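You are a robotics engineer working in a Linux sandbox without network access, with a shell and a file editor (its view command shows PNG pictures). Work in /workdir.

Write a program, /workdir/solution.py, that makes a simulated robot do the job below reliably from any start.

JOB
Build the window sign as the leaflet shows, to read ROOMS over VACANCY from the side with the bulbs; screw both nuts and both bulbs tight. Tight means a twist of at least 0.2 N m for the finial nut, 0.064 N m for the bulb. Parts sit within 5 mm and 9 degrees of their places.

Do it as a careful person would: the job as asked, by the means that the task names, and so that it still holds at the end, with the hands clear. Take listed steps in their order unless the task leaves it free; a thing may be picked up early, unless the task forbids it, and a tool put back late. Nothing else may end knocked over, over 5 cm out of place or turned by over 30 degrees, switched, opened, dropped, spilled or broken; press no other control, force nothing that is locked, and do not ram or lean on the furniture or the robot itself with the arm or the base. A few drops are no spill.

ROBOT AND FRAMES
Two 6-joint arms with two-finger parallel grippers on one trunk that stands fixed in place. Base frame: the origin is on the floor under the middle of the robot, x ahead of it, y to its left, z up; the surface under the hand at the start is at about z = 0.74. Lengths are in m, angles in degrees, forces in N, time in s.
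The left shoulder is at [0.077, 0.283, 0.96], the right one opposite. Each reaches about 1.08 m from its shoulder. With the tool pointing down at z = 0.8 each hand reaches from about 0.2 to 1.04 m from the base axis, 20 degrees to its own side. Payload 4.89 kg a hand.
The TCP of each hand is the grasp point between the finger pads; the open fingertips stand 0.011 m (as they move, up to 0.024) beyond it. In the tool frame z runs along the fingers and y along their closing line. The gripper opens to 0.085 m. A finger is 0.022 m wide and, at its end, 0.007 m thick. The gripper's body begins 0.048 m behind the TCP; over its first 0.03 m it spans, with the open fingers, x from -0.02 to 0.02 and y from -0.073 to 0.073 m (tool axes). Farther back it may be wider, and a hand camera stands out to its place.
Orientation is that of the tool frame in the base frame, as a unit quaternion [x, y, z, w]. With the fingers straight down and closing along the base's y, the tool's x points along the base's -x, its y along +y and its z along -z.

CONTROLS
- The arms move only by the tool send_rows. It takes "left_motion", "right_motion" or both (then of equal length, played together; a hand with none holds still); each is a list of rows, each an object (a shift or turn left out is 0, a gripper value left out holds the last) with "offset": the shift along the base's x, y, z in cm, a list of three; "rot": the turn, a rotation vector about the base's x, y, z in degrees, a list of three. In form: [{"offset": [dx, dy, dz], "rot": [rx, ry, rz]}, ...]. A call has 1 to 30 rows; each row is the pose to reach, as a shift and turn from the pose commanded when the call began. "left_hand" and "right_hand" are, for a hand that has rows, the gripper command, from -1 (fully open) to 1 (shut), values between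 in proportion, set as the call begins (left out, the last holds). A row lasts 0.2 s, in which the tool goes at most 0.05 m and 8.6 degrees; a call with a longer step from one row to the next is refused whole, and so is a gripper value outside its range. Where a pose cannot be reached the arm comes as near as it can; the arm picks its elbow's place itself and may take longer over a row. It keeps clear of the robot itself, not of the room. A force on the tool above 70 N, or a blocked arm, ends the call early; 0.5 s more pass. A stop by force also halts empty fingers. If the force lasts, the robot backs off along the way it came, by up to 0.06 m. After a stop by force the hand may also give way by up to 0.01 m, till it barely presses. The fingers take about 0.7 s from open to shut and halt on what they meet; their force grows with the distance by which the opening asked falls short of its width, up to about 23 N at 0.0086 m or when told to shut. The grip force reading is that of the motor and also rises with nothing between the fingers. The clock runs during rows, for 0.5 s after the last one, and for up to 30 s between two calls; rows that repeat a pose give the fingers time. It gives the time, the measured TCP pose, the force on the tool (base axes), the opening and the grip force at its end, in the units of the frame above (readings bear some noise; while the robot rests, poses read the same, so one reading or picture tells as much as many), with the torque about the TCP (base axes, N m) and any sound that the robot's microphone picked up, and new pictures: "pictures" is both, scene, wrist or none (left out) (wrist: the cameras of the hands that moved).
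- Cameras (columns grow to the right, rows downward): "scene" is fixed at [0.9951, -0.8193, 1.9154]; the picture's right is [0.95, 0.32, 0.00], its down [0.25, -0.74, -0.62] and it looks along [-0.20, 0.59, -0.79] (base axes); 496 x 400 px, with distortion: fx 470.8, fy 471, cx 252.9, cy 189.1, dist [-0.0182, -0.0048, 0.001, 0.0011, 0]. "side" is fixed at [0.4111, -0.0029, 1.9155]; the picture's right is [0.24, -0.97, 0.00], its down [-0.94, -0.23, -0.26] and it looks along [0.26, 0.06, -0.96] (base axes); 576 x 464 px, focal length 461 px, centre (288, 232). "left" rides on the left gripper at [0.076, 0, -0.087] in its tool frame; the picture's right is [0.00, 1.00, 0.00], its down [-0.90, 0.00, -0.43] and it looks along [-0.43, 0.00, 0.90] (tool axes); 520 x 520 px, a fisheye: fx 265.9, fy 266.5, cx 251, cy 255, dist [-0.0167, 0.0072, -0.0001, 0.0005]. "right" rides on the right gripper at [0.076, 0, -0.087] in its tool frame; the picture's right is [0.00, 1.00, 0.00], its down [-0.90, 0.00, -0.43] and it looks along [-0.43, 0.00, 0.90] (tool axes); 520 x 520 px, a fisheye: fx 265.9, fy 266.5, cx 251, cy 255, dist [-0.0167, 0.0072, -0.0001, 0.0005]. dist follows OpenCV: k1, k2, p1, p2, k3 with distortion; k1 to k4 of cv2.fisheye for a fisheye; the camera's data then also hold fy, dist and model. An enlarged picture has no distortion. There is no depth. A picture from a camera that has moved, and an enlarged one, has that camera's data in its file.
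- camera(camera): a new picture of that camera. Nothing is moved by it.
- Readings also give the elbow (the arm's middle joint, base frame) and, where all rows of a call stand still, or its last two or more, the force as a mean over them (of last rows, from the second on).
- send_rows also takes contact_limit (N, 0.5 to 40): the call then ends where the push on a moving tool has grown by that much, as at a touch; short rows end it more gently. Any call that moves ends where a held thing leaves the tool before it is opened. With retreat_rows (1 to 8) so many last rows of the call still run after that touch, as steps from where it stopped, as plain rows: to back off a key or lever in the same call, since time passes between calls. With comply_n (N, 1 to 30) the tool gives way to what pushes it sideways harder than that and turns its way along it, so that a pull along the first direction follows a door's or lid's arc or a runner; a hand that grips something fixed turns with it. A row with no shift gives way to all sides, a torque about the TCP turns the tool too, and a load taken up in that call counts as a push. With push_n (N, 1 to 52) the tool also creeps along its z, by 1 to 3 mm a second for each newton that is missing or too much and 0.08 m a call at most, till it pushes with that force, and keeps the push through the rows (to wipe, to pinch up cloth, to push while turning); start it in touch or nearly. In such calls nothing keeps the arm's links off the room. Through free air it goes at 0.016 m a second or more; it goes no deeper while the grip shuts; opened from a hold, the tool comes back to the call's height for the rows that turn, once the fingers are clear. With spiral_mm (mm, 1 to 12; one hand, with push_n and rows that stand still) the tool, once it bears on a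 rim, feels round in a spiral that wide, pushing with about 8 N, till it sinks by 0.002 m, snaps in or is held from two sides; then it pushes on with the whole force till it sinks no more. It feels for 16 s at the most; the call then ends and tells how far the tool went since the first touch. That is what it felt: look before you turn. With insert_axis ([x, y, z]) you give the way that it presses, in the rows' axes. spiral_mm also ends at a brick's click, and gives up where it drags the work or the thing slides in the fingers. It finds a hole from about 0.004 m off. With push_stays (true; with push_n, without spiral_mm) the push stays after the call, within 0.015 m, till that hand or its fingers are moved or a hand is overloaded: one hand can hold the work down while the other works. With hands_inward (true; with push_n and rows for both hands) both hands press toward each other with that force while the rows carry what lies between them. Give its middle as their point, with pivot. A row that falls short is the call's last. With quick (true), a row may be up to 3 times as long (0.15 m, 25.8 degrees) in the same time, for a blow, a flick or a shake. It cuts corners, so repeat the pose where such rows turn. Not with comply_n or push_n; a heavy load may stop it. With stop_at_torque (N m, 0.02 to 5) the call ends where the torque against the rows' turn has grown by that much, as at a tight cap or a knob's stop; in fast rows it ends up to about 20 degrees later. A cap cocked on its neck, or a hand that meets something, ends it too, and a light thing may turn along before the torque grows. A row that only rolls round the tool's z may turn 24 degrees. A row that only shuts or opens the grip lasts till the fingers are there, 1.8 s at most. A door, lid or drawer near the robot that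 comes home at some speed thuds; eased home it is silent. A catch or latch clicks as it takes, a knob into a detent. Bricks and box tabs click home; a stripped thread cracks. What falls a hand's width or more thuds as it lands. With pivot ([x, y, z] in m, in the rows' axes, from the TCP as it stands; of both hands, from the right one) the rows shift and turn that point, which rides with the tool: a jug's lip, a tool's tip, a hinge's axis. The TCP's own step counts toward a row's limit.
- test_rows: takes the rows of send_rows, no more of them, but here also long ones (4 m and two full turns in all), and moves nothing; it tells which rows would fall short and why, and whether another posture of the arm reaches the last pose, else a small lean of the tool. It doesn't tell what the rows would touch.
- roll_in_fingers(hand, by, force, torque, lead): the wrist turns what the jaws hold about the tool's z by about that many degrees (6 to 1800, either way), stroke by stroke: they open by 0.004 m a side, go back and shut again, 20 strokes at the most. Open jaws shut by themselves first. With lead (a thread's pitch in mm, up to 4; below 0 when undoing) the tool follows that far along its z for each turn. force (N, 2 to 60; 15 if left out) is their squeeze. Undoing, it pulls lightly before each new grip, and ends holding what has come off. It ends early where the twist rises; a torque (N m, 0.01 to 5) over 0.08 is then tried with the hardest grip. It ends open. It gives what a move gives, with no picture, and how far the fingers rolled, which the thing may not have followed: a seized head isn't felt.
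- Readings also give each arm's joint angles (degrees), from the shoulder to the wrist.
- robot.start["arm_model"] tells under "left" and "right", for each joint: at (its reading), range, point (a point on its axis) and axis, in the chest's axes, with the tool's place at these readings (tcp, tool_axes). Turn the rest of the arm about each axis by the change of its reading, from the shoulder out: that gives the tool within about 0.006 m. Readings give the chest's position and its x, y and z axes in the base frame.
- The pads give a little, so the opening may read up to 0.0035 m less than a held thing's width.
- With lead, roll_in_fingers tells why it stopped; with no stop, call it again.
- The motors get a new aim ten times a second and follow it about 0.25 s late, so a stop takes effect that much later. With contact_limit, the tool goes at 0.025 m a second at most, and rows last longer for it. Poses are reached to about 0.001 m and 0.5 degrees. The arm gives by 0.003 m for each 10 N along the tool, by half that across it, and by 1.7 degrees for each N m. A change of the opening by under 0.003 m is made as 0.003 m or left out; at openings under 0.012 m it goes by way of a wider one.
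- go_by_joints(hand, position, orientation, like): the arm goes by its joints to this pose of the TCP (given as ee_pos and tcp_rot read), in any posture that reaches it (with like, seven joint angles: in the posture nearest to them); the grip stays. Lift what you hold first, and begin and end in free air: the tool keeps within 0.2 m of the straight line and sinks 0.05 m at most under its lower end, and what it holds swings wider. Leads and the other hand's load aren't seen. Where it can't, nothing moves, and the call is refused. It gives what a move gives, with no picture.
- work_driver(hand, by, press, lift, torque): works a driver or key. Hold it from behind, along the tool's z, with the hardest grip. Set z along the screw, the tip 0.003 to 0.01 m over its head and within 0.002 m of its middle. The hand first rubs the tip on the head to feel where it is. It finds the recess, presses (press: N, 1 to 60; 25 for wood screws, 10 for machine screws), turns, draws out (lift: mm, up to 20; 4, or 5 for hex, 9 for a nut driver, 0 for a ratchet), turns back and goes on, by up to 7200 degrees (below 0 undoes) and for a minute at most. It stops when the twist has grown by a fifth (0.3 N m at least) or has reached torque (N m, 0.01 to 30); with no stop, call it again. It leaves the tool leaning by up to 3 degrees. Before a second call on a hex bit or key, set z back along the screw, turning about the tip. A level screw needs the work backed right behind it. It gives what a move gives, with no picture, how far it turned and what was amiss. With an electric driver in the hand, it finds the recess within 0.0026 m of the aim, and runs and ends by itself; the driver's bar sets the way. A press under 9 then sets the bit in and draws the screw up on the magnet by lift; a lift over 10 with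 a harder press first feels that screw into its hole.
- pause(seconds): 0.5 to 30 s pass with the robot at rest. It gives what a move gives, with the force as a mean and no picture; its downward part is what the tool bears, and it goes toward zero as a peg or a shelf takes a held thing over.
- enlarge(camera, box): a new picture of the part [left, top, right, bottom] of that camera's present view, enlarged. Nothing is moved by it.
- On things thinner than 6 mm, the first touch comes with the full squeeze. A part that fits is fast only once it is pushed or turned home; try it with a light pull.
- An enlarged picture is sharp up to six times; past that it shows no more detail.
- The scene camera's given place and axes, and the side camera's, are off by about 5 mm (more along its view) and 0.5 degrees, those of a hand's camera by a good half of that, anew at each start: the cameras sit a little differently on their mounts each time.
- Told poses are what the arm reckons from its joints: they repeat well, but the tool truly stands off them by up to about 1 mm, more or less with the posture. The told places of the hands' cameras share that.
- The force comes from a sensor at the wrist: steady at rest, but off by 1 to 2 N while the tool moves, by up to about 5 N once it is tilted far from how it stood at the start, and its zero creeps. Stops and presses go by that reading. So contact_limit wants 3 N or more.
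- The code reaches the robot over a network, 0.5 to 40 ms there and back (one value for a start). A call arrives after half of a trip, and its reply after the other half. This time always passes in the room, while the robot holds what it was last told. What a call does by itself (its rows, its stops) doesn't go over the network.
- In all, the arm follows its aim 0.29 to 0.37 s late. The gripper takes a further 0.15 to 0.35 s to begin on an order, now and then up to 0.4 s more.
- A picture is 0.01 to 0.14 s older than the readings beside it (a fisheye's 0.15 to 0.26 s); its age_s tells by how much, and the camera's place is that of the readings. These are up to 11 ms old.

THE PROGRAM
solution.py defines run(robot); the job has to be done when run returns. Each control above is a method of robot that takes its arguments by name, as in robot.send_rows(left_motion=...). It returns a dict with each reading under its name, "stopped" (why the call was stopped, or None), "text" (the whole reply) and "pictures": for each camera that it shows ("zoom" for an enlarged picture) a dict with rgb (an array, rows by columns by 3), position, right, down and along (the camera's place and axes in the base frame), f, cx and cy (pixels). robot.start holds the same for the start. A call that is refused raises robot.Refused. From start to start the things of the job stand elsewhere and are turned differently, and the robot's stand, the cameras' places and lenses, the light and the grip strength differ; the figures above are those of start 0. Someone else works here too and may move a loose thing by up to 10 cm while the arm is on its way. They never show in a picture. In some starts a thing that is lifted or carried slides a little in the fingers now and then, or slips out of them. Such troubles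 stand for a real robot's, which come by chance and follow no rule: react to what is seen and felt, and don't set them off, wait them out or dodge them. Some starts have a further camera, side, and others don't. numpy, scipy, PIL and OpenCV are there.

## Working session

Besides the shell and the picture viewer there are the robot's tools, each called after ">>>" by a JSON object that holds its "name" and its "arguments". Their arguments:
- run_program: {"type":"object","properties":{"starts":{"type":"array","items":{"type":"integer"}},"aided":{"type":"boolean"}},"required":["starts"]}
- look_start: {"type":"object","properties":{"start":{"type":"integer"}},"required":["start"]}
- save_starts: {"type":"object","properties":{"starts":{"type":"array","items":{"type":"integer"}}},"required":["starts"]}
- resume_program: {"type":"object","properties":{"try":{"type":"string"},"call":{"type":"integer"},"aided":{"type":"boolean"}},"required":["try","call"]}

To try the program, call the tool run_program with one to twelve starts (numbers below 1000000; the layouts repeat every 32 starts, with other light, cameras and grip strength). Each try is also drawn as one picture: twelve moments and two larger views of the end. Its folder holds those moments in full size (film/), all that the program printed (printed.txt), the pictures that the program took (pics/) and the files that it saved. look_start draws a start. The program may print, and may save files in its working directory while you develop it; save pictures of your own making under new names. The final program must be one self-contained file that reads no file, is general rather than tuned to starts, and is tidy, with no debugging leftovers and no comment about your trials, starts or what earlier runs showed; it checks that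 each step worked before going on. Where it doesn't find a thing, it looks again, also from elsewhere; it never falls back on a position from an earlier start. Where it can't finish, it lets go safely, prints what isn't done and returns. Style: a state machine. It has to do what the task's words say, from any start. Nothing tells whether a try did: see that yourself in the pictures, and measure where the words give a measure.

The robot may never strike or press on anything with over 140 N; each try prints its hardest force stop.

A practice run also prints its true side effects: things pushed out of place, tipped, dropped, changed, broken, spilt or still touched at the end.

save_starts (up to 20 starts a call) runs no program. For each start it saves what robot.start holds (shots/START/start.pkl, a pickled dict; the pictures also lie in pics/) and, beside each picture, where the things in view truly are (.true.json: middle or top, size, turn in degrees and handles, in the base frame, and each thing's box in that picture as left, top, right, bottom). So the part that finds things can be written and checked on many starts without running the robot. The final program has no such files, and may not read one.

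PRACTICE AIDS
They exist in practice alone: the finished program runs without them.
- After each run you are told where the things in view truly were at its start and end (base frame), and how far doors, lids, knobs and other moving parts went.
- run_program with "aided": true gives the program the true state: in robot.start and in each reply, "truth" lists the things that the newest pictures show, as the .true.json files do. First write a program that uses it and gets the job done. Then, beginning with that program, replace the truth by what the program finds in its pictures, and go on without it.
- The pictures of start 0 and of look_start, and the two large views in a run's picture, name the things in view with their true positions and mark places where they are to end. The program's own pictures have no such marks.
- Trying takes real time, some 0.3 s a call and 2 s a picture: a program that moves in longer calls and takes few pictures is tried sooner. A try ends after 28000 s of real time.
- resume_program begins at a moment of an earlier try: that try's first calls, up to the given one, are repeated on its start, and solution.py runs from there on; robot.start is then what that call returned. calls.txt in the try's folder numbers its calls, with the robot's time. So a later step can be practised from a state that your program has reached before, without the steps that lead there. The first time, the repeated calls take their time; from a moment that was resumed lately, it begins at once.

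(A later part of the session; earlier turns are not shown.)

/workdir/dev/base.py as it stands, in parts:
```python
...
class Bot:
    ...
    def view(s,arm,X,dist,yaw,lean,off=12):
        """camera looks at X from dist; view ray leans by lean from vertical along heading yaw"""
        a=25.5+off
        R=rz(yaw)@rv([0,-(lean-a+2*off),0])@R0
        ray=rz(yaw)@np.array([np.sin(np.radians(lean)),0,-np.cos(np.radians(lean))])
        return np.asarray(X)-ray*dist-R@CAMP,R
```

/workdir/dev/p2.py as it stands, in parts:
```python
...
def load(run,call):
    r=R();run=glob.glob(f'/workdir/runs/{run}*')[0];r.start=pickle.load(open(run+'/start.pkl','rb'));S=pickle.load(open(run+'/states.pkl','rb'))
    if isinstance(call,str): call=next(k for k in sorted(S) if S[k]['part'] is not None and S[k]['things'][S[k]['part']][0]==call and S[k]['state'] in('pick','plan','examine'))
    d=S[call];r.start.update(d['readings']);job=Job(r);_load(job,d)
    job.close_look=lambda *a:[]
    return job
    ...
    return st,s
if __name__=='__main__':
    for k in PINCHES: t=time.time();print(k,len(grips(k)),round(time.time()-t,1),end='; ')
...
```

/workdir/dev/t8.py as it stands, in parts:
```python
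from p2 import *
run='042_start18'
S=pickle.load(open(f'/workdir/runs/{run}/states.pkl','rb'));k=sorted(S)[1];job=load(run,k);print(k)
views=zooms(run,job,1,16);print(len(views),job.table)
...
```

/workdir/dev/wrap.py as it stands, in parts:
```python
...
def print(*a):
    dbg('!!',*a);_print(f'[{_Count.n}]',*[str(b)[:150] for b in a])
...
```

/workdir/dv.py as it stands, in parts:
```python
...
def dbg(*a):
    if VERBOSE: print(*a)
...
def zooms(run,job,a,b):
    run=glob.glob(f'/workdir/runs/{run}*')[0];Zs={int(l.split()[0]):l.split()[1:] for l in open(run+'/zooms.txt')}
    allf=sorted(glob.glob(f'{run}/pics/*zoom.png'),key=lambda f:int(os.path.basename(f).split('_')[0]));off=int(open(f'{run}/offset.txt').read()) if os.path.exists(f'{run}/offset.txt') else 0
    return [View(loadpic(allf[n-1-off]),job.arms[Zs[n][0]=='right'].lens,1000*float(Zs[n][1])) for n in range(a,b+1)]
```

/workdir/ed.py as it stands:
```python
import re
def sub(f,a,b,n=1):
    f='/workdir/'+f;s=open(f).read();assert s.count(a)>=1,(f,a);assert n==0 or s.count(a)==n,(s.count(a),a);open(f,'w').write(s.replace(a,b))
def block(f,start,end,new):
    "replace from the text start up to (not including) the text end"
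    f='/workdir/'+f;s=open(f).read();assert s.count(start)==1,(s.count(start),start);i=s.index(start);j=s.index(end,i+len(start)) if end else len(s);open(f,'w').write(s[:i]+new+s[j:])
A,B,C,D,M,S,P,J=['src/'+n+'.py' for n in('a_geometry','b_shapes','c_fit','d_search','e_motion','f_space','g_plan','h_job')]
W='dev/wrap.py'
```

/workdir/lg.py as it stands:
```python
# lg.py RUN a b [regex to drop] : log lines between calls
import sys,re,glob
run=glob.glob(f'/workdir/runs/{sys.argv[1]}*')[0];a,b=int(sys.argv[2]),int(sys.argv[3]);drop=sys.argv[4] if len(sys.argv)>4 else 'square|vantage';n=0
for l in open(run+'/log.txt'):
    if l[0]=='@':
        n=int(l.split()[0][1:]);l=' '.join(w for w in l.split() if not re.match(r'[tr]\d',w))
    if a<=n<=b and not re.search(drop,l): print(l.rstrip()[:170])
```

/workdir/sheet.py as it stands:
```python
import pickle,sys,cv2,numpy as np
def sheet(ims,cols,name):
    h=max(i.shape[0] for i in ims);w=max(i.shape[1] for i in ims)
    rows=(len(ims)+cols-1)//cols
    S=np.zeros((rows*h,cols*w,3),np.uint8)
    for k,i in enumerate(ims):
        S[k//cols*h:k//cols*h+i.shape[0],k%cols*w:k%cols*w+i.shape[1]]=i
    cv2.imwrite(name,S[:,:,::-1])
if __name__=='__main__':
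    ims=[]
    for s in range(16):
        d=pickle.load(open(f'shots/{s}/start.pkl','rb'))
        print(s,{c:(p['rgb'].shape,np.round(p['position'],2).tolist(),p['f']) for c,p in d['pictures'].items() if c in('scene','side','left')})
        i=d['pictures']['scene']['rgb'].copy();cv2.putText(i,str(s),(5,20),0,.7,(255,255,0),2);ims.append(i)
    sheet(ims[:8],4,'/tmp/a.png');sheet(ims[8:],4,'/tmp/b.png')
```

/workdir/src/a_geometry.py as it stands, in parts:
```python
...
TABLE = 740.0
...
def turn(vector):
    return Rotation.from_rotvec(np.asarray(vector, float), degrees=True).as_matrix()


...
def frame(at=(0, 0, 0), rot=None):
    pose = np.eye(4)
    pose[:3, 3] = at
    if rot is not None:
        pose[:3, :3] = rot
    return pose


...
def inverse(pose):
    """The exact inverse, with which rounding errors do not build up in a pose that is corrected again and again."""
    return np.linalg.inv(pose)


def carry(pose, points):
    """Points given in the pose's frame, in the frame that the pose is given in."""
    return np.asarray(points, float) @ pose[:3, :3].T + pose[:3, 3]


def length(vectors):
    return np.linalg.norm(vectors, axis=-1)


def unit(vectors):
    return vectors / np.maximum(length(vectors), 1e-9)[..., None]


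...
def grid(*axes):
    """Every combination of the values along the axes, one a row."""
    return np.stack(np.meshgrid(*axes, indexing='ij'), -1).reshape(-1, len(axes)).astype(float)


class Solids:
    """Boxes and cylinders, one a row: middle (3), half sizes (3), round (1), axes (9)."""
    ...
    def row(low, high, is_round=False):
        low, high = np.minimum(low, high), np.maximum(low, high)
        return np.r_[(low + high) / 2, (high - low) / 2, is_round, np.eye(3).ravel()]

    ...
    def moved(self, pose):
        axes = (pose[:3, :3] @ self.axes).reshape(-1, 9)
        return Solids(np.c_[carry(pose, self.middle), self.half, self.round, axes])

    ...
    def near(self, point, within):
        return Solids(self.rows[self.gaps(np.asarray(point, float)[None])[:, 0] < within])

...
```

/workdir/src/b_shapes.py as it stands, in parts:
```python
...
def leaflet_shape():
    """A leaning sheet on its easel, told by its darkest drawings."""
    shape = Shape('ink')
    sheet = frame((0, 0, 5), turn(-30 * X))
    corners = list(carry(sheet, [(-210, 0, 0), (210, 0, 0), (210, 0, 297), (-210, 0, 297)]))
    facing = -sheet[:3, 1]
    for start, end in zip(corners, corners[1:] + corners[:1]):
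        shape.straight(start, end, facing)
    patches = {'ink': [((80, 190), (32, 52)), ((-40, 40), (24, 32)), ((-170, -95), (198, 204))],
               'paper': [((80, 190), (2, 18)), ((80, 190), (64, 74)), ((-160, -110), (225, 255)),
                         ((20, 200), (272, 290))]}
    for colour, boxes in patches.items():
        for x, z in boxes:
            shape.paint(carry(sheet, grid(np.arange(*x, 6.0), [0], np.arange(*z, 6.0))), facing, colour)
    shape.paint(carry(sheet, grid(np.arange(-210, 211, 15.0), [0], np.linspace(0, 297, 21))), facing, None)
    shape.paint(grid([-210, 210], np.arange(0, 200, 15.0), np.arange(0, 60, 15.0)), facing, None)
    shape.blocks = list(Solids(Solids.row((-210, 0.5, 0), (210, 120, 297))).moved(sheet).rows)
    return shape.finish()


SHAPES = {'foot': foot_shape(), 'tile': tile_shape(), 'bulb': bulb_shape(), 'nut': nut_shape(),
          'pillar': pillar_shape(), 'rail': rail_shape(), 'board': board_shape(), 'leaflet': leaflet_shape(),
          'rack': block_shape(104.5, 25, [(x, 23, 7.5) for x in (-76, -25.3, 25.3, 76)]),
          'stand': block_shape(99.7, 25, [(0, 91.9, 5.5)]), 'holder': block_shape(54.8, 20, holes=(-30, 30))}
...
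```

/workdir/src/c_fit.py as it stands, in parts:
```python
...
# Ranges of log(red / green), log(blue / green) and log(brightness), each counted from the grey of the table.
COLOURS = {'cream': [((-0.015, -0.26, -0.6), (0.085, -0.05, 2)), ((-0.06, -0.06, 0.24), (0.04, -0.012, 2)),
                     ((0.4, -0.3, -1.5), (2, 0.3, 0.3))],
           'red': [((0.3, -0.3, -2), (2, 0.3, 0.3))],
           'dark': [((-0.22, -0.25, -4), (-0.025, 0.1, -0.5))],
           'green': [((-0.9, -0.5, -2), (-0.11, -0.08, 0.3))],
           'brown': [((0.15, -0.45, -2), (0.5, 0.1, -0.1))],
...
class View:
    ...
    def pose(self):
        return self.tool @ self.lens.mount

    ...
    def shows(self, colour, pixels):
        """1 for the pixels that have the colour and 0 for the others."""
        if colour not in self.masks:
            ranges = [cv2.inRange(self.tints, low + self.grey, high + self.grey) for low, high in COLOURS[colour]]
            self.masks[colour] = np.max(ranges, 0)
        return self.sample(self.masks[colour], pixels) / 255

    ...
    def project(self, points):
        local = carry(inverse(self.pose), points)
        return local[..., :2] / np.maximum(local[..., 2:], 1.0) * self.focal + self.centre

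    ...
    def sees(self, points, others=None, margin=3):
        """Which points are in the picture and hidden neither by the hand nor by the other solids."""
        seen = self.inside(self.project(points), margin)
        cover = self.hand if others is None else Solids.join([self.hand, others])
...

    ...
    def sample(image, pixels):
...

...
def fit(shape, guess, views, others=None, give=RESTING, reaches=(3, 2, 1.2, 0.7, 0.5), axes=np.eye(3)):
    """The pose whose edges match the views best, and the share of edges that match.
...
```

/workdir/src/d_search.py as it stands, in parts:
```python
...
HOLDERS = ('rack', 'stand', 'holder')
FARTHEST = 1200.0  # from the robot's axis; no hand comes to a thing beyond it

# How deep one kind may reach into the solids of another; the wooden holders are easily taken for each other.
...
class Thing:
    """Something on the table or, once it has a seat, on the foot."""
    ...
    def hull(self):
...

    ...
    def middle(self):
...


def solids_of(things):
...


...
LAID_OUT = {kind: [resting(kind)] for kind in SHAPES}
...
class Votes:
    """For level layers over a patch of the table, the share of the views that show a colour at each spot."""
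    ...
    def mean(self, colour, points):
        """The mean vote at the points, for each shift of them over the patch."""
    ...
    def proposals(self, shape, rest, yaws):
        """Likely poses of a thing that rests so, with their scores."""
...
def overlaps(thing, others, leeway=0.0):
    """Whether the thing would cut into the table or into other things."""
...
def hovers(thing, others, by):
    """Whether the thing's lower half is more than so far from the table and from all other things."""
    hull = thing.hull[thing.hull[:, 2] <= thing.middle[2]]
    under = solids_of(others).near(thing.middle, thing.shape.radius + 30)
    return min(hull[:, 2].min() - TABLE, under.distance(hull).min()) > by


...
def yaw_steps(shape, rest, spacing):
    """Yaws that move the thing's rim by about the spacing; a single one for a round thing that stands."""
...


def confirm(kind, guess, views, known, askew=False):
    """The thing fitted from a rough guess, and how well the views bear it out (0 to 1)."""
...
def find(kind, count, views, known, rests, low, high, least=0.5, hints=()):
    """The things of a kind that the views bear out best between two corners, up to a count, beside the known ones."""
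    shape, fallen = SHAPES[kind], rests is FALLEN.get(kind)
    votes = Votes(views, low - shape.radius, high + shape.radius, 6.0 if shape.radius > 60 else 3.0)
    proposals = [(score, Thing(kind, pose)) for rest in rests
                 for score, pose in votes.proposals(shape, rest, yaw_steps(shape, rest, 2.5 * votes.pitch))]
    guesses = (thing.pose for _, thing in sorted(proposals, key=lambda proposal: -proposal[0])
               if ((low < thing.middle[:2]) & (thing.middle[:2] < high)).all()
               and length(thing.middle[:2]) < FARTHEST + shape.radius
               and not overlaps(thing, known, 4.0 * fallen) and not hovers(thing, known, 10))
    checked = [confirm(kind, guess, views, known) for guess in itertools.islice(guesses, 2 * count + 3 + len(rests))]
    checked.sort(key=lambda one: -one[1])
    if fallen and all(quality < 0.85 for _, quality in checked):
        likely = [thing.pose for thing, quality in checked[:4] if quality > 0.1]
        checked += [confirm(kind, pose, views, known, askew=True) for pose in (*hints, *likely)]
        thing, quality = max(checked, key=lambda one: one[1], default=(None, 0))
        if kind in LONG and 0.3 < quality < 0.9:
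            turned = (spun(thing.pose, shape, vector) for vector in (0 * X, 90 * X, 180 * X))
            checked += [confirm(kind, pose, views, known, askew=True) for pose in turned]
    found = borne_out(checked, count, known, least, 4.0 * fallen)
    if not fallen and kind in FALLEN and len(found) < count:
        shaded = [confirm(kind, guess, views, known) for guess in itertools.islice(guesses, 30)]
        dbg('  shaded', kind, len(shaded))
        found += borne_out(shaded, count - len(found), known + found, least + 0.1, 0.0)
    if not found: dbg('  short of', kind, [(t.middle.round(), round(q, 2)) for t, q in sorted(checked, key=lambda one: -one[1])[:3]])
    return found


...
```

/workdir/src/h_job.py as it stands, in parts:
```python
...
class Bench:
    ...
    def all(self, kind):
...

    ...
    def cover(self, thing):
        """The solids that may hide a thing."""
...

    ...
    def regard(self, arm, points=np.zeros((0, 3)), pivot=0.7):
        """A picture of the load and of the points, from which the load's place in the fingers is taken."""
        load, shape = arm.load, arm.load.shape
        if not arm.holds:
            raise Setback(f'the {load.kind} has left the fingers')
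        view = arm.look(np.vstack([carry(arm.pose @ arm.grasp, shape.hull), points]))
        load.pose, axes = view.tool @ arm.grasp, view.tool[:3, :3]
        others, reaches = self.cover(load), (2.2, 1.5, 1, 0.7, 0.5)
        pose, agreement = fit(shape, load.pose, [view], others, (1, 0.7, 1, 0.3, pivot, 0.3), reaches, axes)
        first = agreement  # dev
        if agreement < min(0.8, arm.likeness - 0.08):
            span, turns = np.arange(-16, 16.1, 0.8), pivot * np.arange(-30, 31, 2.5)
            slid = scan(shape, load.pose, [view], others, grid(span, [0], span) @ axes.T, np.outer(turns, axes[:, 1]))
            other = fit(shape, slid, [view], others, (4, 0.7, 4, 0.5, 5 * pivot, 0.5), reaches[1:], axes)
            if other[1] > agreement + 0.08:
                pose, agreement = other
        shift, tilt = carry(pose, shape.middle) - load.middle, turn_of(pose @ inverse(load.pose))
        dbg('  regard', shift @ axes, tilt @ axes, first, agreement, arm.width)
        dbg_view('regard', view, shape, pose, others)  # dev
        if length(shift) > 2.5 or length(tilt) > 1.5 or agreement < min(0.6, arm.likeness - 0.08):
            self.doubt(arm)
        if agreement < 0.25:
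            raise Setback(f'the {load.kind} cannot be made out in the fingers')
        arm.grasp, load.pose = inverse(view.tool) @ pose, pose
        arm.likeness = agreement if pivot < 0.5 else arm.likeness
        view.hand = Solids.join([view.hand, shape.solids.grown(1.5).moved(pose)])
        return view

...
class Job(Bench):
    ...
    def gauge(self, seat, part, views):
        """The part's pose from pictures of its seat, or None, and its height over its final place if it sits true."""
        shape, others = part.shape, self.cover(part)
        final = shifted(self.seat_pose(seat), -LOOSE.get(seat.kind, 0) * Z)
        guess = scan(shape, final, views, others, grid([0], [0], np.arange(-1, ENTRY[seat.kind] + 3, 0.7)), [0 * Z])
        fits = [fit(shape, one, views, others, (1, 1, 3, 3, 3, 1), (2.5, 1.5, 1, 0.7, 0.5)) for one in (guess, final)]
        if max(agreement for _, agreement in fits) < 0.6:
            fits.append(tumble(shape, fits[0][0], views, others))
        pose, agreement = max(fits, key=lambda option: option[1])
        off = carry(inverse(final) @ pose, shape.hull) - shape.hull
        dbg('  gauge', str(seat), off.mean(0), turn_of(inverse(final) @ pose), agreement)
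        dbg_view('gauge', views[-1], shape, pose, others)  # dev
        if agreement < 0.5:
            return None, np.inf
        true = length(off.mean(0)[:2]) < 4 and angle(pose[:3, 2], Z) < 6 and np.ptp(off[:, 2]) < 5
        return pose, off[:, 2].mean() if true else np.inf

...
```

View /tmp/a.png

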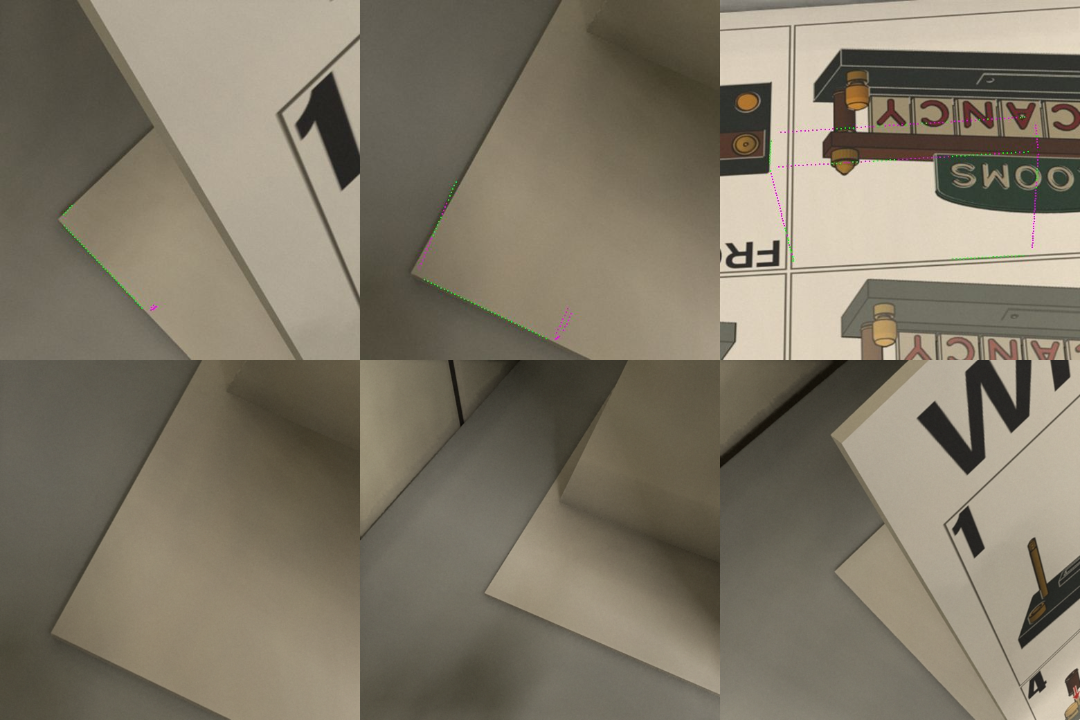

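```bash
cd /workdir && cat > dev/b1.py <<'EOF'
from p2 import *
import multiprocessing as mp
cv2.setNumThreads(1)
runs=[os.path.basename(r) for p in('030','031','036','037','038','042') for r in sorted(glob.glob(f'/workdir/runs/{p}_*'))]
EXTRA={'042_start18':(510,500,-110)}
def one(run):
    S=pickle.load(open(f'/workdir/runs/{run}/states.pkl','rb'));k=sorted(S)[1];job=load(run,k)
    views=zooms(run,job,1,16);shape=SHAPES['tile']
    tiles=[t for t in job.all('tile') if t.hull[:,2].min()<TABLE+9]
    if run in EXTRA: x,y,a=EXTRA[run];tiles.append(Thing('tile',frame((x,y,TABLE),turn(a*Z))))
    known=[t for t in job.things if t.kind not in('tile','pillar','nut','bulb')];others=solids_of(known+tiles)
    out=[]
    for t in tiles:
        pts=grid([-14,-7,0,7,14],[6.01],[4,8,58]);faces=[(pts,Y),(pts*(1,-1,1),-Y),(grid([20.01],[-2,2],[10,30,50]),X),(grid([-20.01],[-2,2],[10,30,50]),-X),(grid([-12,0,12],[-2,2],[64.01]),Z)]
        for v in views:
            for p,n in faces:
                p,n=carry(t.pose,p),t.pose[:3,:3]@n
                if n@unit(v.eye-p.mean(0))>0.3:
                    p=p[v.sees(p+n,others)]
                    if len(p)>3:
                        px=v.project(p);out.append(np.r_[np.median(v.sample(v.tints,px),0)-v.grey,v.shows('cream',px).mean(),n[2]])
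    lf=job.all('leaflet')[0]
    return run,np.array(out),len(tiles),carry(inverse(lf.pose),np.array([[1043,309,747.]]))
if __name__=='__main__':
    with mp.Pool(2) as p: R=p.map(one,runs)
    pickle.dump(R,open('/tmp/b1.pkl','wb'))
    print([r[3] for r in R if r[0]=='042_start18'],[ (r[0],r[2]) for r in R if r[2]!=8])
    A=np.vstack([r[1] for r in R]);print(len(A),'in mask',(A[:,3]>.5).mean(),'top',(A[A[:,4]>.9,3]>.5).mean())
    im=np.full((500,1400,3),255,np.uint8)
    for a in A:
        c=(0,160,0) if a[3]>.5 else (255,0,0) if a[4]>.9 else (0,0,255)
        cv2.circle(im,(int(200+a[0]*1500),int(100-a[1]*600)),2,c,-1);cv2.circle(im,(int(1150+a[2]*300),int(100-a[1]*600)),2,c,-1)
    for b in np.arange(0.1,-.7,-.1): cv2.putText(im,f'{b:.1f}',(0,int(100-b*600)),0,.4,0)
    for r in np.arange(-.1,.31,.05): cv2.putText(im,f'{r:.2f}',(int(190+r*1500),495),0,.4,0)
    for r in np.arange(-1.4,.7,.2): cv2.putText(im,f'{r:.1f}',(int(1140+r*300),495),0,.4,0)
    cv2.imwrite('/tmp/a.png',im)
EOF
cd dev && time python b1.py
```

```text
[array([[-180.42,  170.43,    6.97]])] []
3464 in mask 0.8579676674364896 top 0.8444055944055944
real	0m10.971s
user	0m16.037s
sys	0m1.762s
```

View /tmp/a.png

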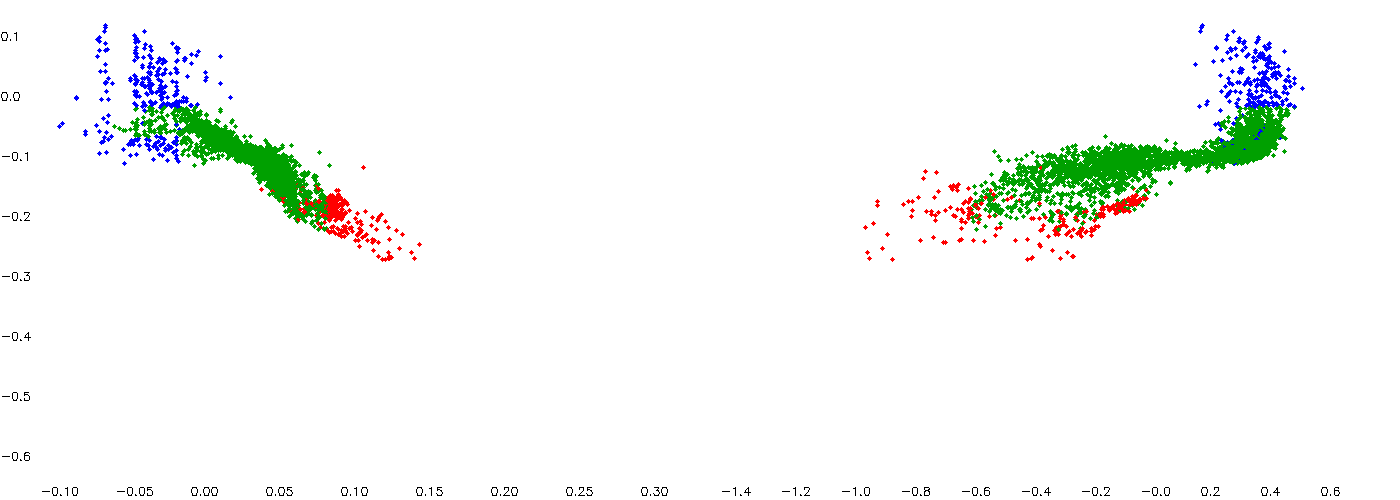

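```bash
cd /workdir && cat > dev/b2.py <<'EOF'
from p2 import *
import multiprocessing as mp
cv2.setNumThreads(1)
runs=[os.path.basename(r) for p in('030','031','036','037','038','042') for r in sorted(glob.glob(f'/workdir/runs/{p}_*'))]
EXTRA={'042_start18':(510,500,-110)}
old=list(COLOURS['cream'])[:3]
shade=((0.04,-0.28,-1.0),(0.145,-0.13,0))
V={'old':old,'shade':old+[shade],'both':old+[shade,((-0.1,-0.11,0.24),(0.02,0.12,2))]}
def one(run):
    S=pickle.load(open(f'/workdir/runs/{run}/states.pkl','rb'));k=sorted(S)[1];job=load(run,k)
    views=zooms(run,job,1,16);shape=SHAPES['tile'];low,high=job.table
    tiles=[t for t in job.all('tile') if t.hull[:,2].min()<TABLE+9]
    if run in EXTRA: x,y,a=EXTRA[run];tiles.append(Thing('tile',frame((x,y,TABLE),turn(a*Z))))
    known=[t for t in job.things if t.kind not in('tile','pillar','nut','bulb')]
    res={}
    for name,r in V.items():
        COLOURS['cream']=r
        for v in views: v.masks.pop('cream',None)
        votes=Votes(views,low-shape.radius,high+shape.radius,3.0)
        pr=sorted([(s,Thing('tile',p)) for rest in LAID_OUT['tile'] for s,p in votes.proposals(shape,rest,yaw_steps(shape,rest,7.5))],key=lambda p:-p[0])
        pr=[t for s,t in pr if ((low<t.middle[:2])&(t.middle[:2]<high)).all() and length(t.middle[:2])<1238 and not overlaps(t,known) and not hovers(t,known,10)][:45]
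        true=[(99,0)]*len(tiles);false=[(0,99,None)]
        for i,t in enumerate(pr):
            d=[length(t.middle-u.middle) for u in tiles];j=int(np.argmin(d))
            if d[j]<12 and true[j][1]>0.6: continue
            if d[j]>12 and overlaps(t,tiles): continue
            c,q=confirm('tile',t.pose,views,known);d=[length(c.middle-u.middle) for u in tiles];j=int(np.argmin(d))
            if d[j]<7:
                if q>true[j][1]: true[j]=(i,q)
            elif not overlaps(c,known+tiles): false.append((q,i,c.middle.round()))
        res[name]=(true,max(false,key=lambda f:f[0]))
    return run,res
if __name__=='__main__':
    with mp.Pool(2) as p: R=p.map(one,runs,1)
    for name in V:
        rk=sorted([(t[0],r[0][4:]) for r in R for t in r[1][name][0]])[-6:];q=sorted([(round(t[1],2),r[0][4:]) for r in R for t in r[1][name][0]])[:6]
        f=sorted([(round(r[1][name][1][0],2),r[0][4:],r[1][name][1][1],str(r[1][name][1][2])) for r in R])[-4:]
        print(name,'\n rank',rk,'\n q',q,'\n false',f)
EOF
cd dev && timeout 570 python b2.py | sed 's/np.float[0-9]*//g'
```

```text
old 
 rank [(20, 'start16'), (21, 'start17'), (99, 'start105'), (99, 'start108'), (99, 'start134'), (99, 'start24')] 
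 q [(0, 'start105'), (0, 'start108'), (0, 'start134'), (0, 'start24'), ((0.36), 'start18'), ((0.6), 'start194')] 
 false [((0.39), 'start23', 14, '[1172.  293.  778.]'), ((0.43), 'start201', 17, '[527. 526. 778.]'), ((0.53), 'start169', 22, '[1172.  293.  778.]'), ((0.64), 'start16', 35, '[1176. -286.  772.]')]
shade 
 rank [(16, 'start173'), (16, 'start23'), (99, 'start105'), (99, 'start108'), (99, 'start134'), (99, 'start24')] 
 q [(0, 'start105'), (0, 'start108'), (0, 'start134'), (0, 'start24'), ((0.6), 'start195'), ((0.6), 'start199')] 
 false [((0.47), 'start134', 19, '[ 515. -542.  778.]'), ((0.47), 'start203', 43, '[ 531. -113.  772.]'), ((0.54), 'start169', 19, '[1175.  292.  778.]'), ((0.69), 'start16', 38, '[1162. -266.  778.]')]
both 
 rank [(14, 'start25'), (14, 'start96'), (15, 'start170'), (15, 'start22'), (16, 'start23'), (99, 'start24')] 
 q [(0, 'start24'), ((0.6), 'start195'), ((0.6), 'start199'), ((0.61), 'start106'), ((0.61), 'start197'), ((0.61), 'start20')] 
 false [((0.47), 'start134', 20, '[ 515. -542.  778.]'), ((0.47), 'start203', 43, '[ 531. -113.  772.]'), ((0.54), 'start169', 20, '[1175.  292.  778.]'), ((0.69), 'start16', 37, '[1162. -266.  778.]')]
```

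```bash
cd /workdir && sed -n 72,112p src/b_shapes.py; grep -n "hovers(" src/*.py | cut -c1-160; python lg.py 042_start24 330 470 'square|vantage|sight|gone' | cut -c1-150
```

```text
                out = self.spokes(r, 5)
                self.paint(foot + r * out + z * Z, normal[0] * out + normal[1] * Z, colour or self.colour)
        for index in rims:
            (radius, height), below, above = profile[index], normals[index], normals[index + 1]
            out = self.spokes(radius, 0.7)
            self.line(foot + radius * out + height * Z, below[0] * out + below[1] * Z,
                      above[0] * out + above[1] * Z, weight=weight)

    def finish(self, middle=None):
        """Gather what has been added into arrays."""
        self.solids = Solids(self.blocks)
        self.edges = np.vstack(self.lines)
        self.sides = np.vstack([np.zeros((0, 9))] + self.turned)
        self.skin = np.vstack([points for points, _, _ in self.spots])
        self.skin_normals = np.vstack([normals for _, normals, _ in self.spots])
        self.skin_colours = np.concatenate([[str(colour)] * len(points) for points, _, colour in self.spots])
        self.hull = np.vstack([self.edges[::4, :3], self.skin])
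        low, high = self.hull.min(0), self.hull.max(0)
        self.middle, self.radius = (low + high) / 2 if middle is None else middle, length(high - low) / 2
        return self

    def outline(self, eye):
        """The edges as seen from the eye: points, directions, weights and outward normals on the silhouette."""
        points, along, one, two = (self.edges[:, k:k + 3] for k in (0, 3, 6, 9))
        radius, weight = self.edges[:, 12], self.edges[:, 13]
        sight, inner = unit(eye - points), self.solids.grown(-0.4)
        shows_one, shows_two = dot(one, sight) > 0.03, dot(two, sight) > 0.03
        limb = shows_one != shows_two
        across = unit(np.cross(along, sight))
        across *= np.sign(dot(across, one + two))[:, None]
        points = points + radius[:, None] * np.where(limb[:, None], across, unit(one + two))
        weight = weight * np.where(limb | (dot(one, two) > 0.999), 1.0, 0.3 * (dot(one, two) < 0.9))
        seen = shows_one | shows_two
        seen[seen] = ~inner.hide((points + 0.4 * radius[:, None] * (one + two))[seen], eye)
        parts = [(points[seen], along[seen], weight[seen], (across * limb[:, None])[seen])]
        r, z, nr, nz, tr, tz, cx, cy, weight = self.sides.T
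        cosine = (r - nz * (eye[2] - z) / nr) / np.maximum(np.hypot(eye[0] - cx, eye[1] - cy), 1e-6)
        for side in (-1, 1):
            bearing = np.arctan2(eye[1] - cy, eye[0] - cx) + side * np.arccos(np.clip(cosine, -1, 1))
            c, s = np.cos(bearing), np.sin(bearing)
            points = np.c_[cx + r * c, cy + r * s, z]
src/d_search.py:139:def hovers(thing, others, by):
src/d_search.py:196:        if not overlaps(thing, known + found, leeway * (quality > 0.7)) and not hovers(thing, known, 10):
src/d_search.py:211:               and not overlaps(thing, known, 4.0 * fallen) and not hovers(thing, known, 10))
@331 p100 plan tile
  note plan B (left,64.00,90.00) 90.00
@331 p100 pick tile
  refit tile [717.56 423.69 746.37] [-0.29 0.01 0.17] [-0 0 0.1] 0.97
  shut 64.10 [-5.2 1.7 1.2] 29.30
  regard [-0.34 -0.42 -0.68] [0.09 0.01 -0.18] 0.95 0.95 64.10
@339 p102 deliver tile
@339 p102 set_down tile
  regard [-0.07 0.07 0.09] [0.03 -0.04 -0.03] 0.96 0.96 64.10
@350 p104 choose tile
@350 p104 examine tile
  refit tile [626 195 760] [0.05 -0.37 -0.49] [0 0 -0.21] 0.97
  read C [0 0 0] 0.61 0.24
@354 p106 plan tile C
  plan right tile C 87.36 pick (179.79,[-0.22 -60 0]) place [839.16 -79.81 767.19] (90.21,[30 0.1 -0]) [0 0 44]
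@354 p106 pick tile C
  refit tile [626.05 194.63 759.51] [1.14 -0.35 0.43] [0 -0 -0.1] 0.98
  shut 13.70 [0.5 -5.3 2.4] 29.60
  regard [0.02 -0.98 0.16] [-0.18 -0.14 0.07] 0.93 0.93 13.70
@364 p108 deliver tile C
@364 p108 approach tile C
  regard [0.14 -0.01 -0.23] [-0 -0.02 -0.08] 0.96 0.96 13.70
@369 p110 insert tile C
  regard [0.24 0 -0.2] [0.03 -0.07 -0.1] 0.95 0.95 13.70
  regard [0.12 0.04 -0.1] [-0.01 -0.04 -0.04] 0.90 0.90 13.70
  peck 0 [0.45 0.23 -17.56] [0 -0.2 0.2]
  lowered 0.18 [-0.3 0.39] [-0.03 -0.16 0.02] [0.6 -1.1 0.3] [0.1 0.01 0.06]
  regard [0 0 0] [0 -0 0] 0.00 0.00 13.70
!! insert: the tile cannot be made out in the fingers
@375 p113 recover tile C
@389 p117 deliver tile C
  regard [0.03 -0.02 -0.06] [0.09 0.02 -0.07] 0.91 0.91 13.70
  glance [0.67 -0.62 0.19] [0.01 0.46 -0] 0.86 31.32 0.11
  regard [-0.28 -0.05 -0.63] [0.12 0 -0.02] 0.85 0.85 13.70
@398 p120 approach tile C
  regard [0.07 -0.01 -0.05] [0.06 -0.02 0.05] 0.90 0.90 13.70
@402 p122 insert tile C
  regard [0.05 0.02 -0.07] [0.02 -0.01 0.02] 0.90 0.90 13.70
  regard [0.1 0 -0] [-0 -0.01 0.02] 0.93 0.93 13.70
  peck 0 [-0.21 -0.35 -17.4] [0.01 0.35 -0.29]
  lowered 9.59 [0.28 0.08] [0.42 0.35 -0.26] [0.2 -0.6 1.3] [0.1 -0.09 0.06]
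  lowered 0.29 [0.78 -1.82] [0.24 0.37 -0.33] [-0.2 -0.9 1.1] [0.06 -0.12 0]
  regard [0 0 0] [0 -0 0] 0.00 0.00 13.70
!! insert: the tile cannot be made out in the fingers
@412 p125 recover tile C
@426 p129 deliver tile C
  regard [-0.78 -0.04 0.01] [0.02 0 0.08] 0.87 0.87 13.70
  glance [0.23 0.6 1.68] [-0 -0.08 0] 0.95 31.20 0.45
  regard [-0.1 0.06 -0.35] [0.06 -0 -0.01] 0.93 0.93 13.70
@435 p132 approach tile C
  regard [0.23 -0.01 -0.18] [0.04 -0.03 -0.03] 0.94 0.94 13.70
@439 p134 insert tile C
  regard [0.19 -0.02 -0.18] [0.06 -0.05 -0.03] 0.91 0.91 13.70
  regard [0.05 0.02 -0.1] [0.01 0.03 0] 0.87 0.87 13.70
  peck 0 [-0.77 -2.22 -17.13] [-0.07 -0.4 0.14]
  lowered -0.31 [0.21 0.06] [-0.02 -0.29 0.13] [-0.7 -0.2 1.6] [-0.01 -0.17 -0.02]
  regard [0 0 0] [-0 -0 0] 0.00 0.00 13.70
!! insert: the tile cannot be made out in the fingers
@445 p137 recover tile C
@459 p141 deliver tile C
  regard [0.05 0.01 -0.1] [0.03 0.01 0.03] 0.89 0.89 13.70
  glance [0.53 -0.55 0.83] [0 0.1 -0] 0.94 31.72 0.44
  regard [-0.42 -0.25 -0.63] [0.02 -0 0.03] 0.88 0.88 13.70
@470 p144 set_down tile C
  regard [0.3 -0.05 -0.12] [0.07 -0.02 0.04] 0.91 0.91 13.70
```

```bash
cd /workdir && python lg.py 042_start25 720 812 'square|vantage|sight|gone|gauge tile|gauge (left|right)' | cut -c1-150
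```

```text
@721 p214 deliver board
@721 p214 approach board
  regard [-0.17 0.19 0.47] [0.02 -0.16 -0.06] 0.84 0.84 8.00
@726 p216 insert board
  regard [0.01 -0.08 0.54] [-0.02 -0.22 0.02] 0.93 0.93 8.00
  regard [0.02 -0.06 0.2] [-0 -0.03 -0.09] 0.83 0.83 8.00
  peck 0 [-0.44 -0.79 -17.1] [0.17 0.13 -0.28]
  lowered 2.94 [0.24 0.55] [0.13 0.09 -0.15] [-0.9 0.3 4.6] [-0.07 0.08 0]
  regard [-0.04 0.12 0.38] [0.01 -0.14 0.09] 0.95 0.95 8.00
  height 0.71
@740 p219 inspect board
  gauge board [0.13 0.2 -0.18] [0.04 -1.14 -0.07] 0.63
@743 p221 choose board
@743 p221 check_sign board
  gauge rail [-0.2 1.12 0.5] [-0.1 -0.27 0.11] 0.88
  gauge board [0.74 4.23 0.4] [-10.25 0.06 -0.41] 0.92
  gauge board [0.59 4.43 1.04] [-10.12 0.28 -0.18] 0.91
  gauge board [0.2 4.41 0.91] [-9.91 -0.14 -0.04] 0.90
  gauge board [0.19 4.29 0.71] [-9.84 -0.17 -0.03] 0.88
!! check_sign: the board does not sit any more
@756 p227 recover board
@764 p231 choose board
@764 p231 examine board
  refit board [653.54 -4.53 882.69] [-0.4 0.22 -0.28] [-0.55 0.12 -0.11] 0.96
  round 254.57 (21.19,20.64,246.07)
  board side 0.00 0.00
  refit board [653.13 -4.3 882.41] [0.23 -0.24 0.15] [0.36 -0.11 0.01] 0.98
  round 366.35 (-79.63,-78.97,337.82)
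  board side 0.07 0.44
@771 p234 plan board
  plan left board 15.19 pick (-69.06,[3.5 -9.08 0]) place [658.39 -2.83 844.03] (-68.94,[0.01 0.03 -0]) [0 0 46]
@771 p234 pick board
  refit board [653.36 -4.55 882.56] [0.48 -0.3 -0.4] [0.14 0.14 0.17] 0.82
  shut 8.00 [0.8 -0.7 1.3] 42.50
  regard [0.03 0.53 -0.14] [0.07 0.07 -0.03] 0.82 0.82 8.00
@780 p236 deliver board
@780 p236 approach board
  regard [-0.04 0.12 0.08] [0.01 -0.01 -0.07] 0.90 0.90 8.00
@784 p238 insert board
  regard [-0.01 0 -0.22] [-0 0.12 0.05] 0.95 0.95 8.00
  regard [0.06 -0.01 -0.16] [-0.01 0.09 0.02] 0.88 0.88 8.00
  peck 0 [0.15 0.3 -15.38] [0.13 0.01 0.02]
  lowered -0.06 [0.39 0.01] [-0.16 -0.1 0.1] [0 -0.3 0.1] [0.05 -0.01 -0.01]
  regard [-0.07 0.05 -0.22] [0.01 0.12 -0.02] 0.89 0.89 8.00
  height 0.88
@793 p241 inspect board
  gauge board [1.06 -0.18 0.15] [-0.03 -0.14 0.04] 0.86
@796 p243 choose board
@796 p243 check_sign board
  gauge rail [0.4 0.69 1.63] [0.44 -0.98 -0.03] 0.92
  gauge rail [0.6 0.95 0.05] [-1.16 -0.22 0.2] 0.96
  gauge board [0.19 0.82 0.55] [-0.41 -0.92 -0.06] 0.88
!! The sign is built.
```

```bash
cd /workdir && python - <<'EOF'
import cv2,glob,numpy as np
fs=['runs/042_start24/ov0112regard.jpg','runs/042_start24/ov0113regard.jpg','runs/042_start25/ov0221gauge.jpg']
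ims=[cv2.imread(f) for f in fs]
ims=[cv2.resize(i,(int(400*i.shape[1]/i.shape[0]),400)) for i in ims]
cv2.imwrite('/tmp/a.png',np.hstack(ims))
EOF
grep -h "gauge board" runs/0{30,31,36,37,38,42}*/log.txt | awk '{print $NF}' | sort -n | tr '\n' ' '; echo; grep -h "gauge tile" runs/0{37,38,42}*/log.txt | awk '{print $NF}' | sort -n | head -30 | tr '\n' ' '; echo;  grep -h "gauge rail" runs/0{37,38,42}*/log.txt | awk '{print $NF}' | sort -n | head -20 | tr '\n' ' '
```

```text
0.63 0.70 0.77 0.77 0.78 0.80 0.83 0.84 0.84 0.85 0.86 0.86 0.87 0.87 0.87 0.87 0.88 0.88 0.88 0.88 0.88 0.89 0.89 0.89 0.90 0.90 0.90 0.90 0.91 0.91 0.91 0.91 0.91 0.91 0.91 0.92 0.92 0.92 0.92 0.92 0.92 0.92 0.92 0.92 0.92 0.92 0.92 0.92 0.93 0.93 0.93 0.93 0.93 0.93 0.93 0.93 0.93 0.93 0.93 0.93 0.93 0.94 0.94 0.94 0.94 0.94 0.94 0.94 0.94 0.95 0.95 0.95 0.95 0.95 0.96 0.96 0.96 0.96 0.96 0.96 0.96 0.96 0.96 0.97 0.97 0.97 0.97 0.97 0.97 0.97 0.97 0.97 0.97 0.98 0.98 0.98 0.98 0.98 
0.59 0.60 0.61 0.65 0.73 0.73 0.74 0.74 0.75 0.75 0.76 0.76 0.77 0.77 0.78 0.78 0.78 0.79 0.79 0.80 0.80 0.81 0.81 0.81 0.81 0.81 0.81 0.81 0.82 0.82 
0.80 0.81 0.81 0.84 0.85 0.85 0.85 0.85 0.85 0.87 0.88 0.88 0.88 0.90 0.91 0.91 0.92 0.92 0.92 0.93 
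```

View /tmp/a.png

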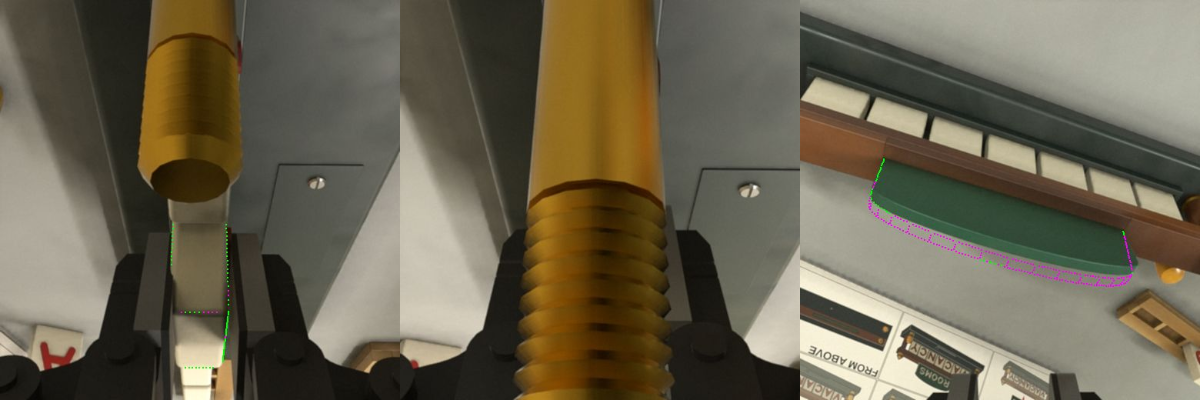

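```bash
cd /workdir && python - <<'EOF'
from ed import *
sub(C,"""COLOURS = {'cream': [((-0.015, -0.26, -0.6), (0.085, -0.05, 2)), ((-0.06, -0.06, 0.24), (0.04, -0.012, 2)),
                     ((0.4, -0.3, -1.5), (2, 0.3, 0.3))],""","""# Cream takes in a tile's lit, glaring and shaded faces and its red letter.
COLOURS = {'cream': [((-0.015, -0.26, -0.6), (0.085, -0.05, 2)), ((-0.1, -0.11, 0.24), (0.03, 0.12, 2)),
                     ((0.04, -0.28, -1.0), (0.145, -0.13, 0)), ((0.4, -0.3, -1.5), (2, 0.3, 0.3))],""")
sub(D,"FARTHEST = 1200.0  # from the robot's axis; no hand comes to a thing beyond it\n","SHOULDER, FARTHEST = np.array([77.0, 283.0]), 1020.0  # things are looked for only so far from the nearer shoulder\n")
sub(D,"length(thing.middle[:2]) < FARTHEST + shape.radius","length(np.abs(thing.middle[:2]) - SHOULDER) < FARTHEST + shape.radius")
sub(D,'''    """Whether the thing's lower half is more than so far from the table and from all other things."""
    hull = thing.hull[thing.hull[:, 2] <= thing.middle[2]]
    under = solids_of(others).near(thing.middle, thing.shape.radius + 30)
''','''    """Whether the thing's lower half is more than so far from the table and from all that could bear it."""
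    hull = thing.hull[thing.hull[:, 2] <= thing.middle[2]]
    under = solids_of([other for other in others if other.kind != 'leaflet']).near(thing.middle, thing.shape.radius + 30)
''')
sub(D,"    under = solids_of([other for other in others if other.kind != 'leaflet']).near(thing.middle, thing.shape.radius + 30)\n","    bearers = [other for other in others if other.kind != 'leaflet']\n    under = solids_of(bearers).near(thing.middle, thing.shape.radius + 30)\n")
sub(B,"""    shape.blocks = list(Solids(Solids.row((-210, 0.5, 0), (210, 120, 297))).moved(sheet).rows)
""","""    shape.blocks = list(Solids(Solids.row((-210, 0.5, 0), (210, 120, 297))).moved(sheet).rows)
    shape.blocks.append(Solids.row((-210, 35, 0), (210, 195, 12)))
""")
sub(J,"""        others, reaches = self.cover(load), (2.2, 1.5, 1, 0.7, 0.5)
        pose, agreement = fit(shape, load.pose, [view], others, (1, 0.7""","""        others, reaches = self.cover(load), (2.2, 1.5, 1, 0.7, 0.5)
        if view.sees(load.hull, others).sum() < 0.15 * view.sees(load.hull).sum():
            dbg('  note hidden')
            return view
        pose, agreement = fit(shape, load.pose, [view], others, (1, 0.7""")
sub(J,'''"""A picture of the load and of the points, from which the load's place in the fingers is taken."""''','''"""A picture of the load and of the points; the load's place in the fingers is taken from it unless hidden."""''')
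sub(J,"if max(agreement for _, agreement in fits) < 0.6:","if max(agreement for _, agreement in fits) < (0.85 if seat.kind == 'board' else 0.6):")
EOF
grep -n "def row" -A6 src/a_geometry.py; awk 'length>120' src/*.py | grep -v "dbg(" ; cat > dev/t10.py <<'EOF'
from p2 import *
import dv
run='042_start25';job=load(run,740);seat=job.seat;dv.VERBOSE=True
print(job.gauge(seat,job.part,zooms(run,job,220,221))[1])
for run in ('042_start16','042_start17','042_start19','042_start20','042_start21','042_start22','042_start23','042_start24','038_start200','038_start201','037_start192','037_start193'):
    S=pickle.load(open(f'/workdir/runs/{run}/states.pkl','rb'));k=max(k for k in S if S[k]['state']=='inspect');job=load(run,k);n=S[k]['pics']
    job.gauge(job.seat,job.part,zooms(run,job,n+1,n+2))
run='042_start24';job=load(run,369)
for n in (111,112,113):
    v=zooms(run,job,n,n)[0];arm=next(a for a in job.arms if a.load);l=arm.load;l.pose=v.tool@arm.grasp;print(v.sees(l.hull,job.cover(l)).sum(),v.sees(l.hull).sum(),len(l.hull))
EOF
cd dev && python t10.py 2>&1 | cut -c1-150
```

```text
93:    def row(low, high, is_round=False):
94-        low, high = np.minimum(low, high), np.maximum(low, high)
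95-        return np.r_[(low + high) / 2, (high - low) / 2, is_round, np.eye(3).ravel()]
96-
97-    @staticmethod
98-    def join(many):
99-        return Solids(np.vstack([np.zeros((0, 16))] + [one.rows for one in many]))
  gauge board [ 0.59 -0.13 -4.78] [-0.69 -5.02 -0.22] 0.6521974933432231
inf
  gauge board [ 0.16 -0.04 -0.74] [-0.07 -0.15  0.01] 0.9362618432385874
  gauge board [-0.06  0.13 -0.67] [-0.16  0.17 -0.  ] 0.9830611010284332
  gauge board [-0.23 -0.28  0.58] [ 0.32  0.17 -0.12] 0.9566523605150214
  gauge board [ 0.21 -0.16  1.08] [-0.14 -0.09  0.32] 0.9409131602506714
  gauge board [ 1.44 -0.15  0.72] [-0.78 -0.02 -0.19] 0.9381974248927039
  gauge board [0.03 0.12 0.44] [-0.67 -0.06  0.28] 0.9321633067713604
  gauge board [ 0.08 -0.09 -1.04] [-0.42  0.3   0.13] 0.9602561496239074
  gauge board [ 0.63 -0.05  1.24] [-0.48 -0.11  0.38] 0.9076638965835642
  gauge board [-0.4  -0.45  0.3 ] [-0.13  0.1   0.1 ] 0.9208588957055215
  gauge board [ 0.26 -0.71  1.05] [-0.66 -0.55  0.02] 0.9740894646785626
  gauge board [-0.36  0.22  0.62] [-0.16 -0.05  0.25] 0.95145005585298
  gauge board [-0.09 -0.06  0.95] [-0.29  0.36 -0.18] 0.9257069408740359
145 220 239
101 220 239
0 220 239
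```

```bash
cd /workdir && python - <<'EOF'
from ed import *
sub(J,"if max(agreement for _, agreement in fits) < (0.85 if seat.kind == 'board' else 0.6):","if max(agreement for _, agreement in fits) < 0.6:")
sub(J,"""        fits = [fit(shape, one, views, others, (1, 1, 3, 3, 3, 1), (2.5, 1.5, 1, 0.7, 0.5)) for one in (guess, final)]
""","""        leaning = [final @ frame(by / 10 * Y, turn(by * X)) for by in (-10, 10) if seat.kind == 'board']
        fits = [fit(shape, one, views, others, (1, 1, 3, 3, 3, 1), (2.5, 1.5, 1, 0.7, 0.5))
                for one in (guess, final, *leaning)]
""")
EOF
cd dev && python t10.py 2>&1 | cut -c1-150 | head -14
```

```text
  gauge board [ 0.44  4.07 -0.07] [-9.53 -0.03 -0.07] 0.6390193060799637
inf
  gauge board [ 0.16 -0.04 -0.74] [-0.07 -0.15  0.01] 0.9362618432385874
  gauge board [-0.06  0.13 -0.67] [-0.16  0.17 -0.  ] 0.9830611010284332
  gauge board [-0.23 -0.28  0.58] [ 0.32  0.17 -0.12] 0.9566523605150214
  gauge board [ 0.21 -0.16  1.08] [-0.14 -0.09  0.32] 0.9409131602506714
  gauge board [ 1.44 -0.15  0.72] [-0.78 -0.02 -0.19] 0.9381974248927039
  gauge board [0.03 0.12 0.44] [-0.67 -0.06  0.28] 0.9321633067713604
  gauge board [ 0.08 -0.09 -1.04] [-0.42  0.3   0.13] 0.9602561496239074
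  gauge board [ 0.63 -0.05  1.24] [-0.48 -0.11  0.38] 0.9076638965835642
  gauge board [-0.4  -0.45  0.3 ] [-0.13  0.1   0.1 ] 0.9208588957055215
  gauge board [ 0.26 -0.71  1.05] [-0.66 -0.55  0.02] 0.9740894646785626
  gauge board [-0.36  0.22  0.62] [-0.16 -0.05  0.25] 0.95145005585298
  gauge board [-0.09 -0.06  0.95] [-0.29  0.36 -0.18] 0.9257069408740359
```

```bash
cd /workdir/dev && cat > t10.py <<'EOF'
from p2 import *
import dv
run='042_start25';job=load(run,740);seat=job.seat;dv.VERBOSE=True
ims=[]
for n in (219,220,221):
    v=zooms(run,job,n,n);job.gauge(seat,job.part,v);ims.append(cv2.resize(v[0].rgb[...,::-1],(400,400)))
cv2.imwrite('/tmp/a.png',np.hstack(ims))
EOF
python t10.py; sed -n 733,744p ../runs/042_start25/calls.txt | cut -c1-260
```

```text
  gauge board [0.03 0.06 0.72] [-0.05 -1.2  -0.13] 0.9216384683882458
  gauge board [-0.05  0.09  1.04] [-0.06 -0.11 -0.04] 0.8805820371299548
  gauge board [0.43 4.23 0.13] [-9.53  0.16 -0.17] 0.970384351320957
733 1852.2 s send_rows
734 1853.8 s send_rows
735 1855.5 s send_rows
736 1856.3 s send_rows
737 1856.3 s enlarge
738 1859.2 s send_rows
739 1860.5 s send_rows
740 1861.7 s send_rows
741 1861.7 s enlarge
742 1866.1 s send_rows
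743 1866.2 s enlarge
744 1871.1 s send_rows
```

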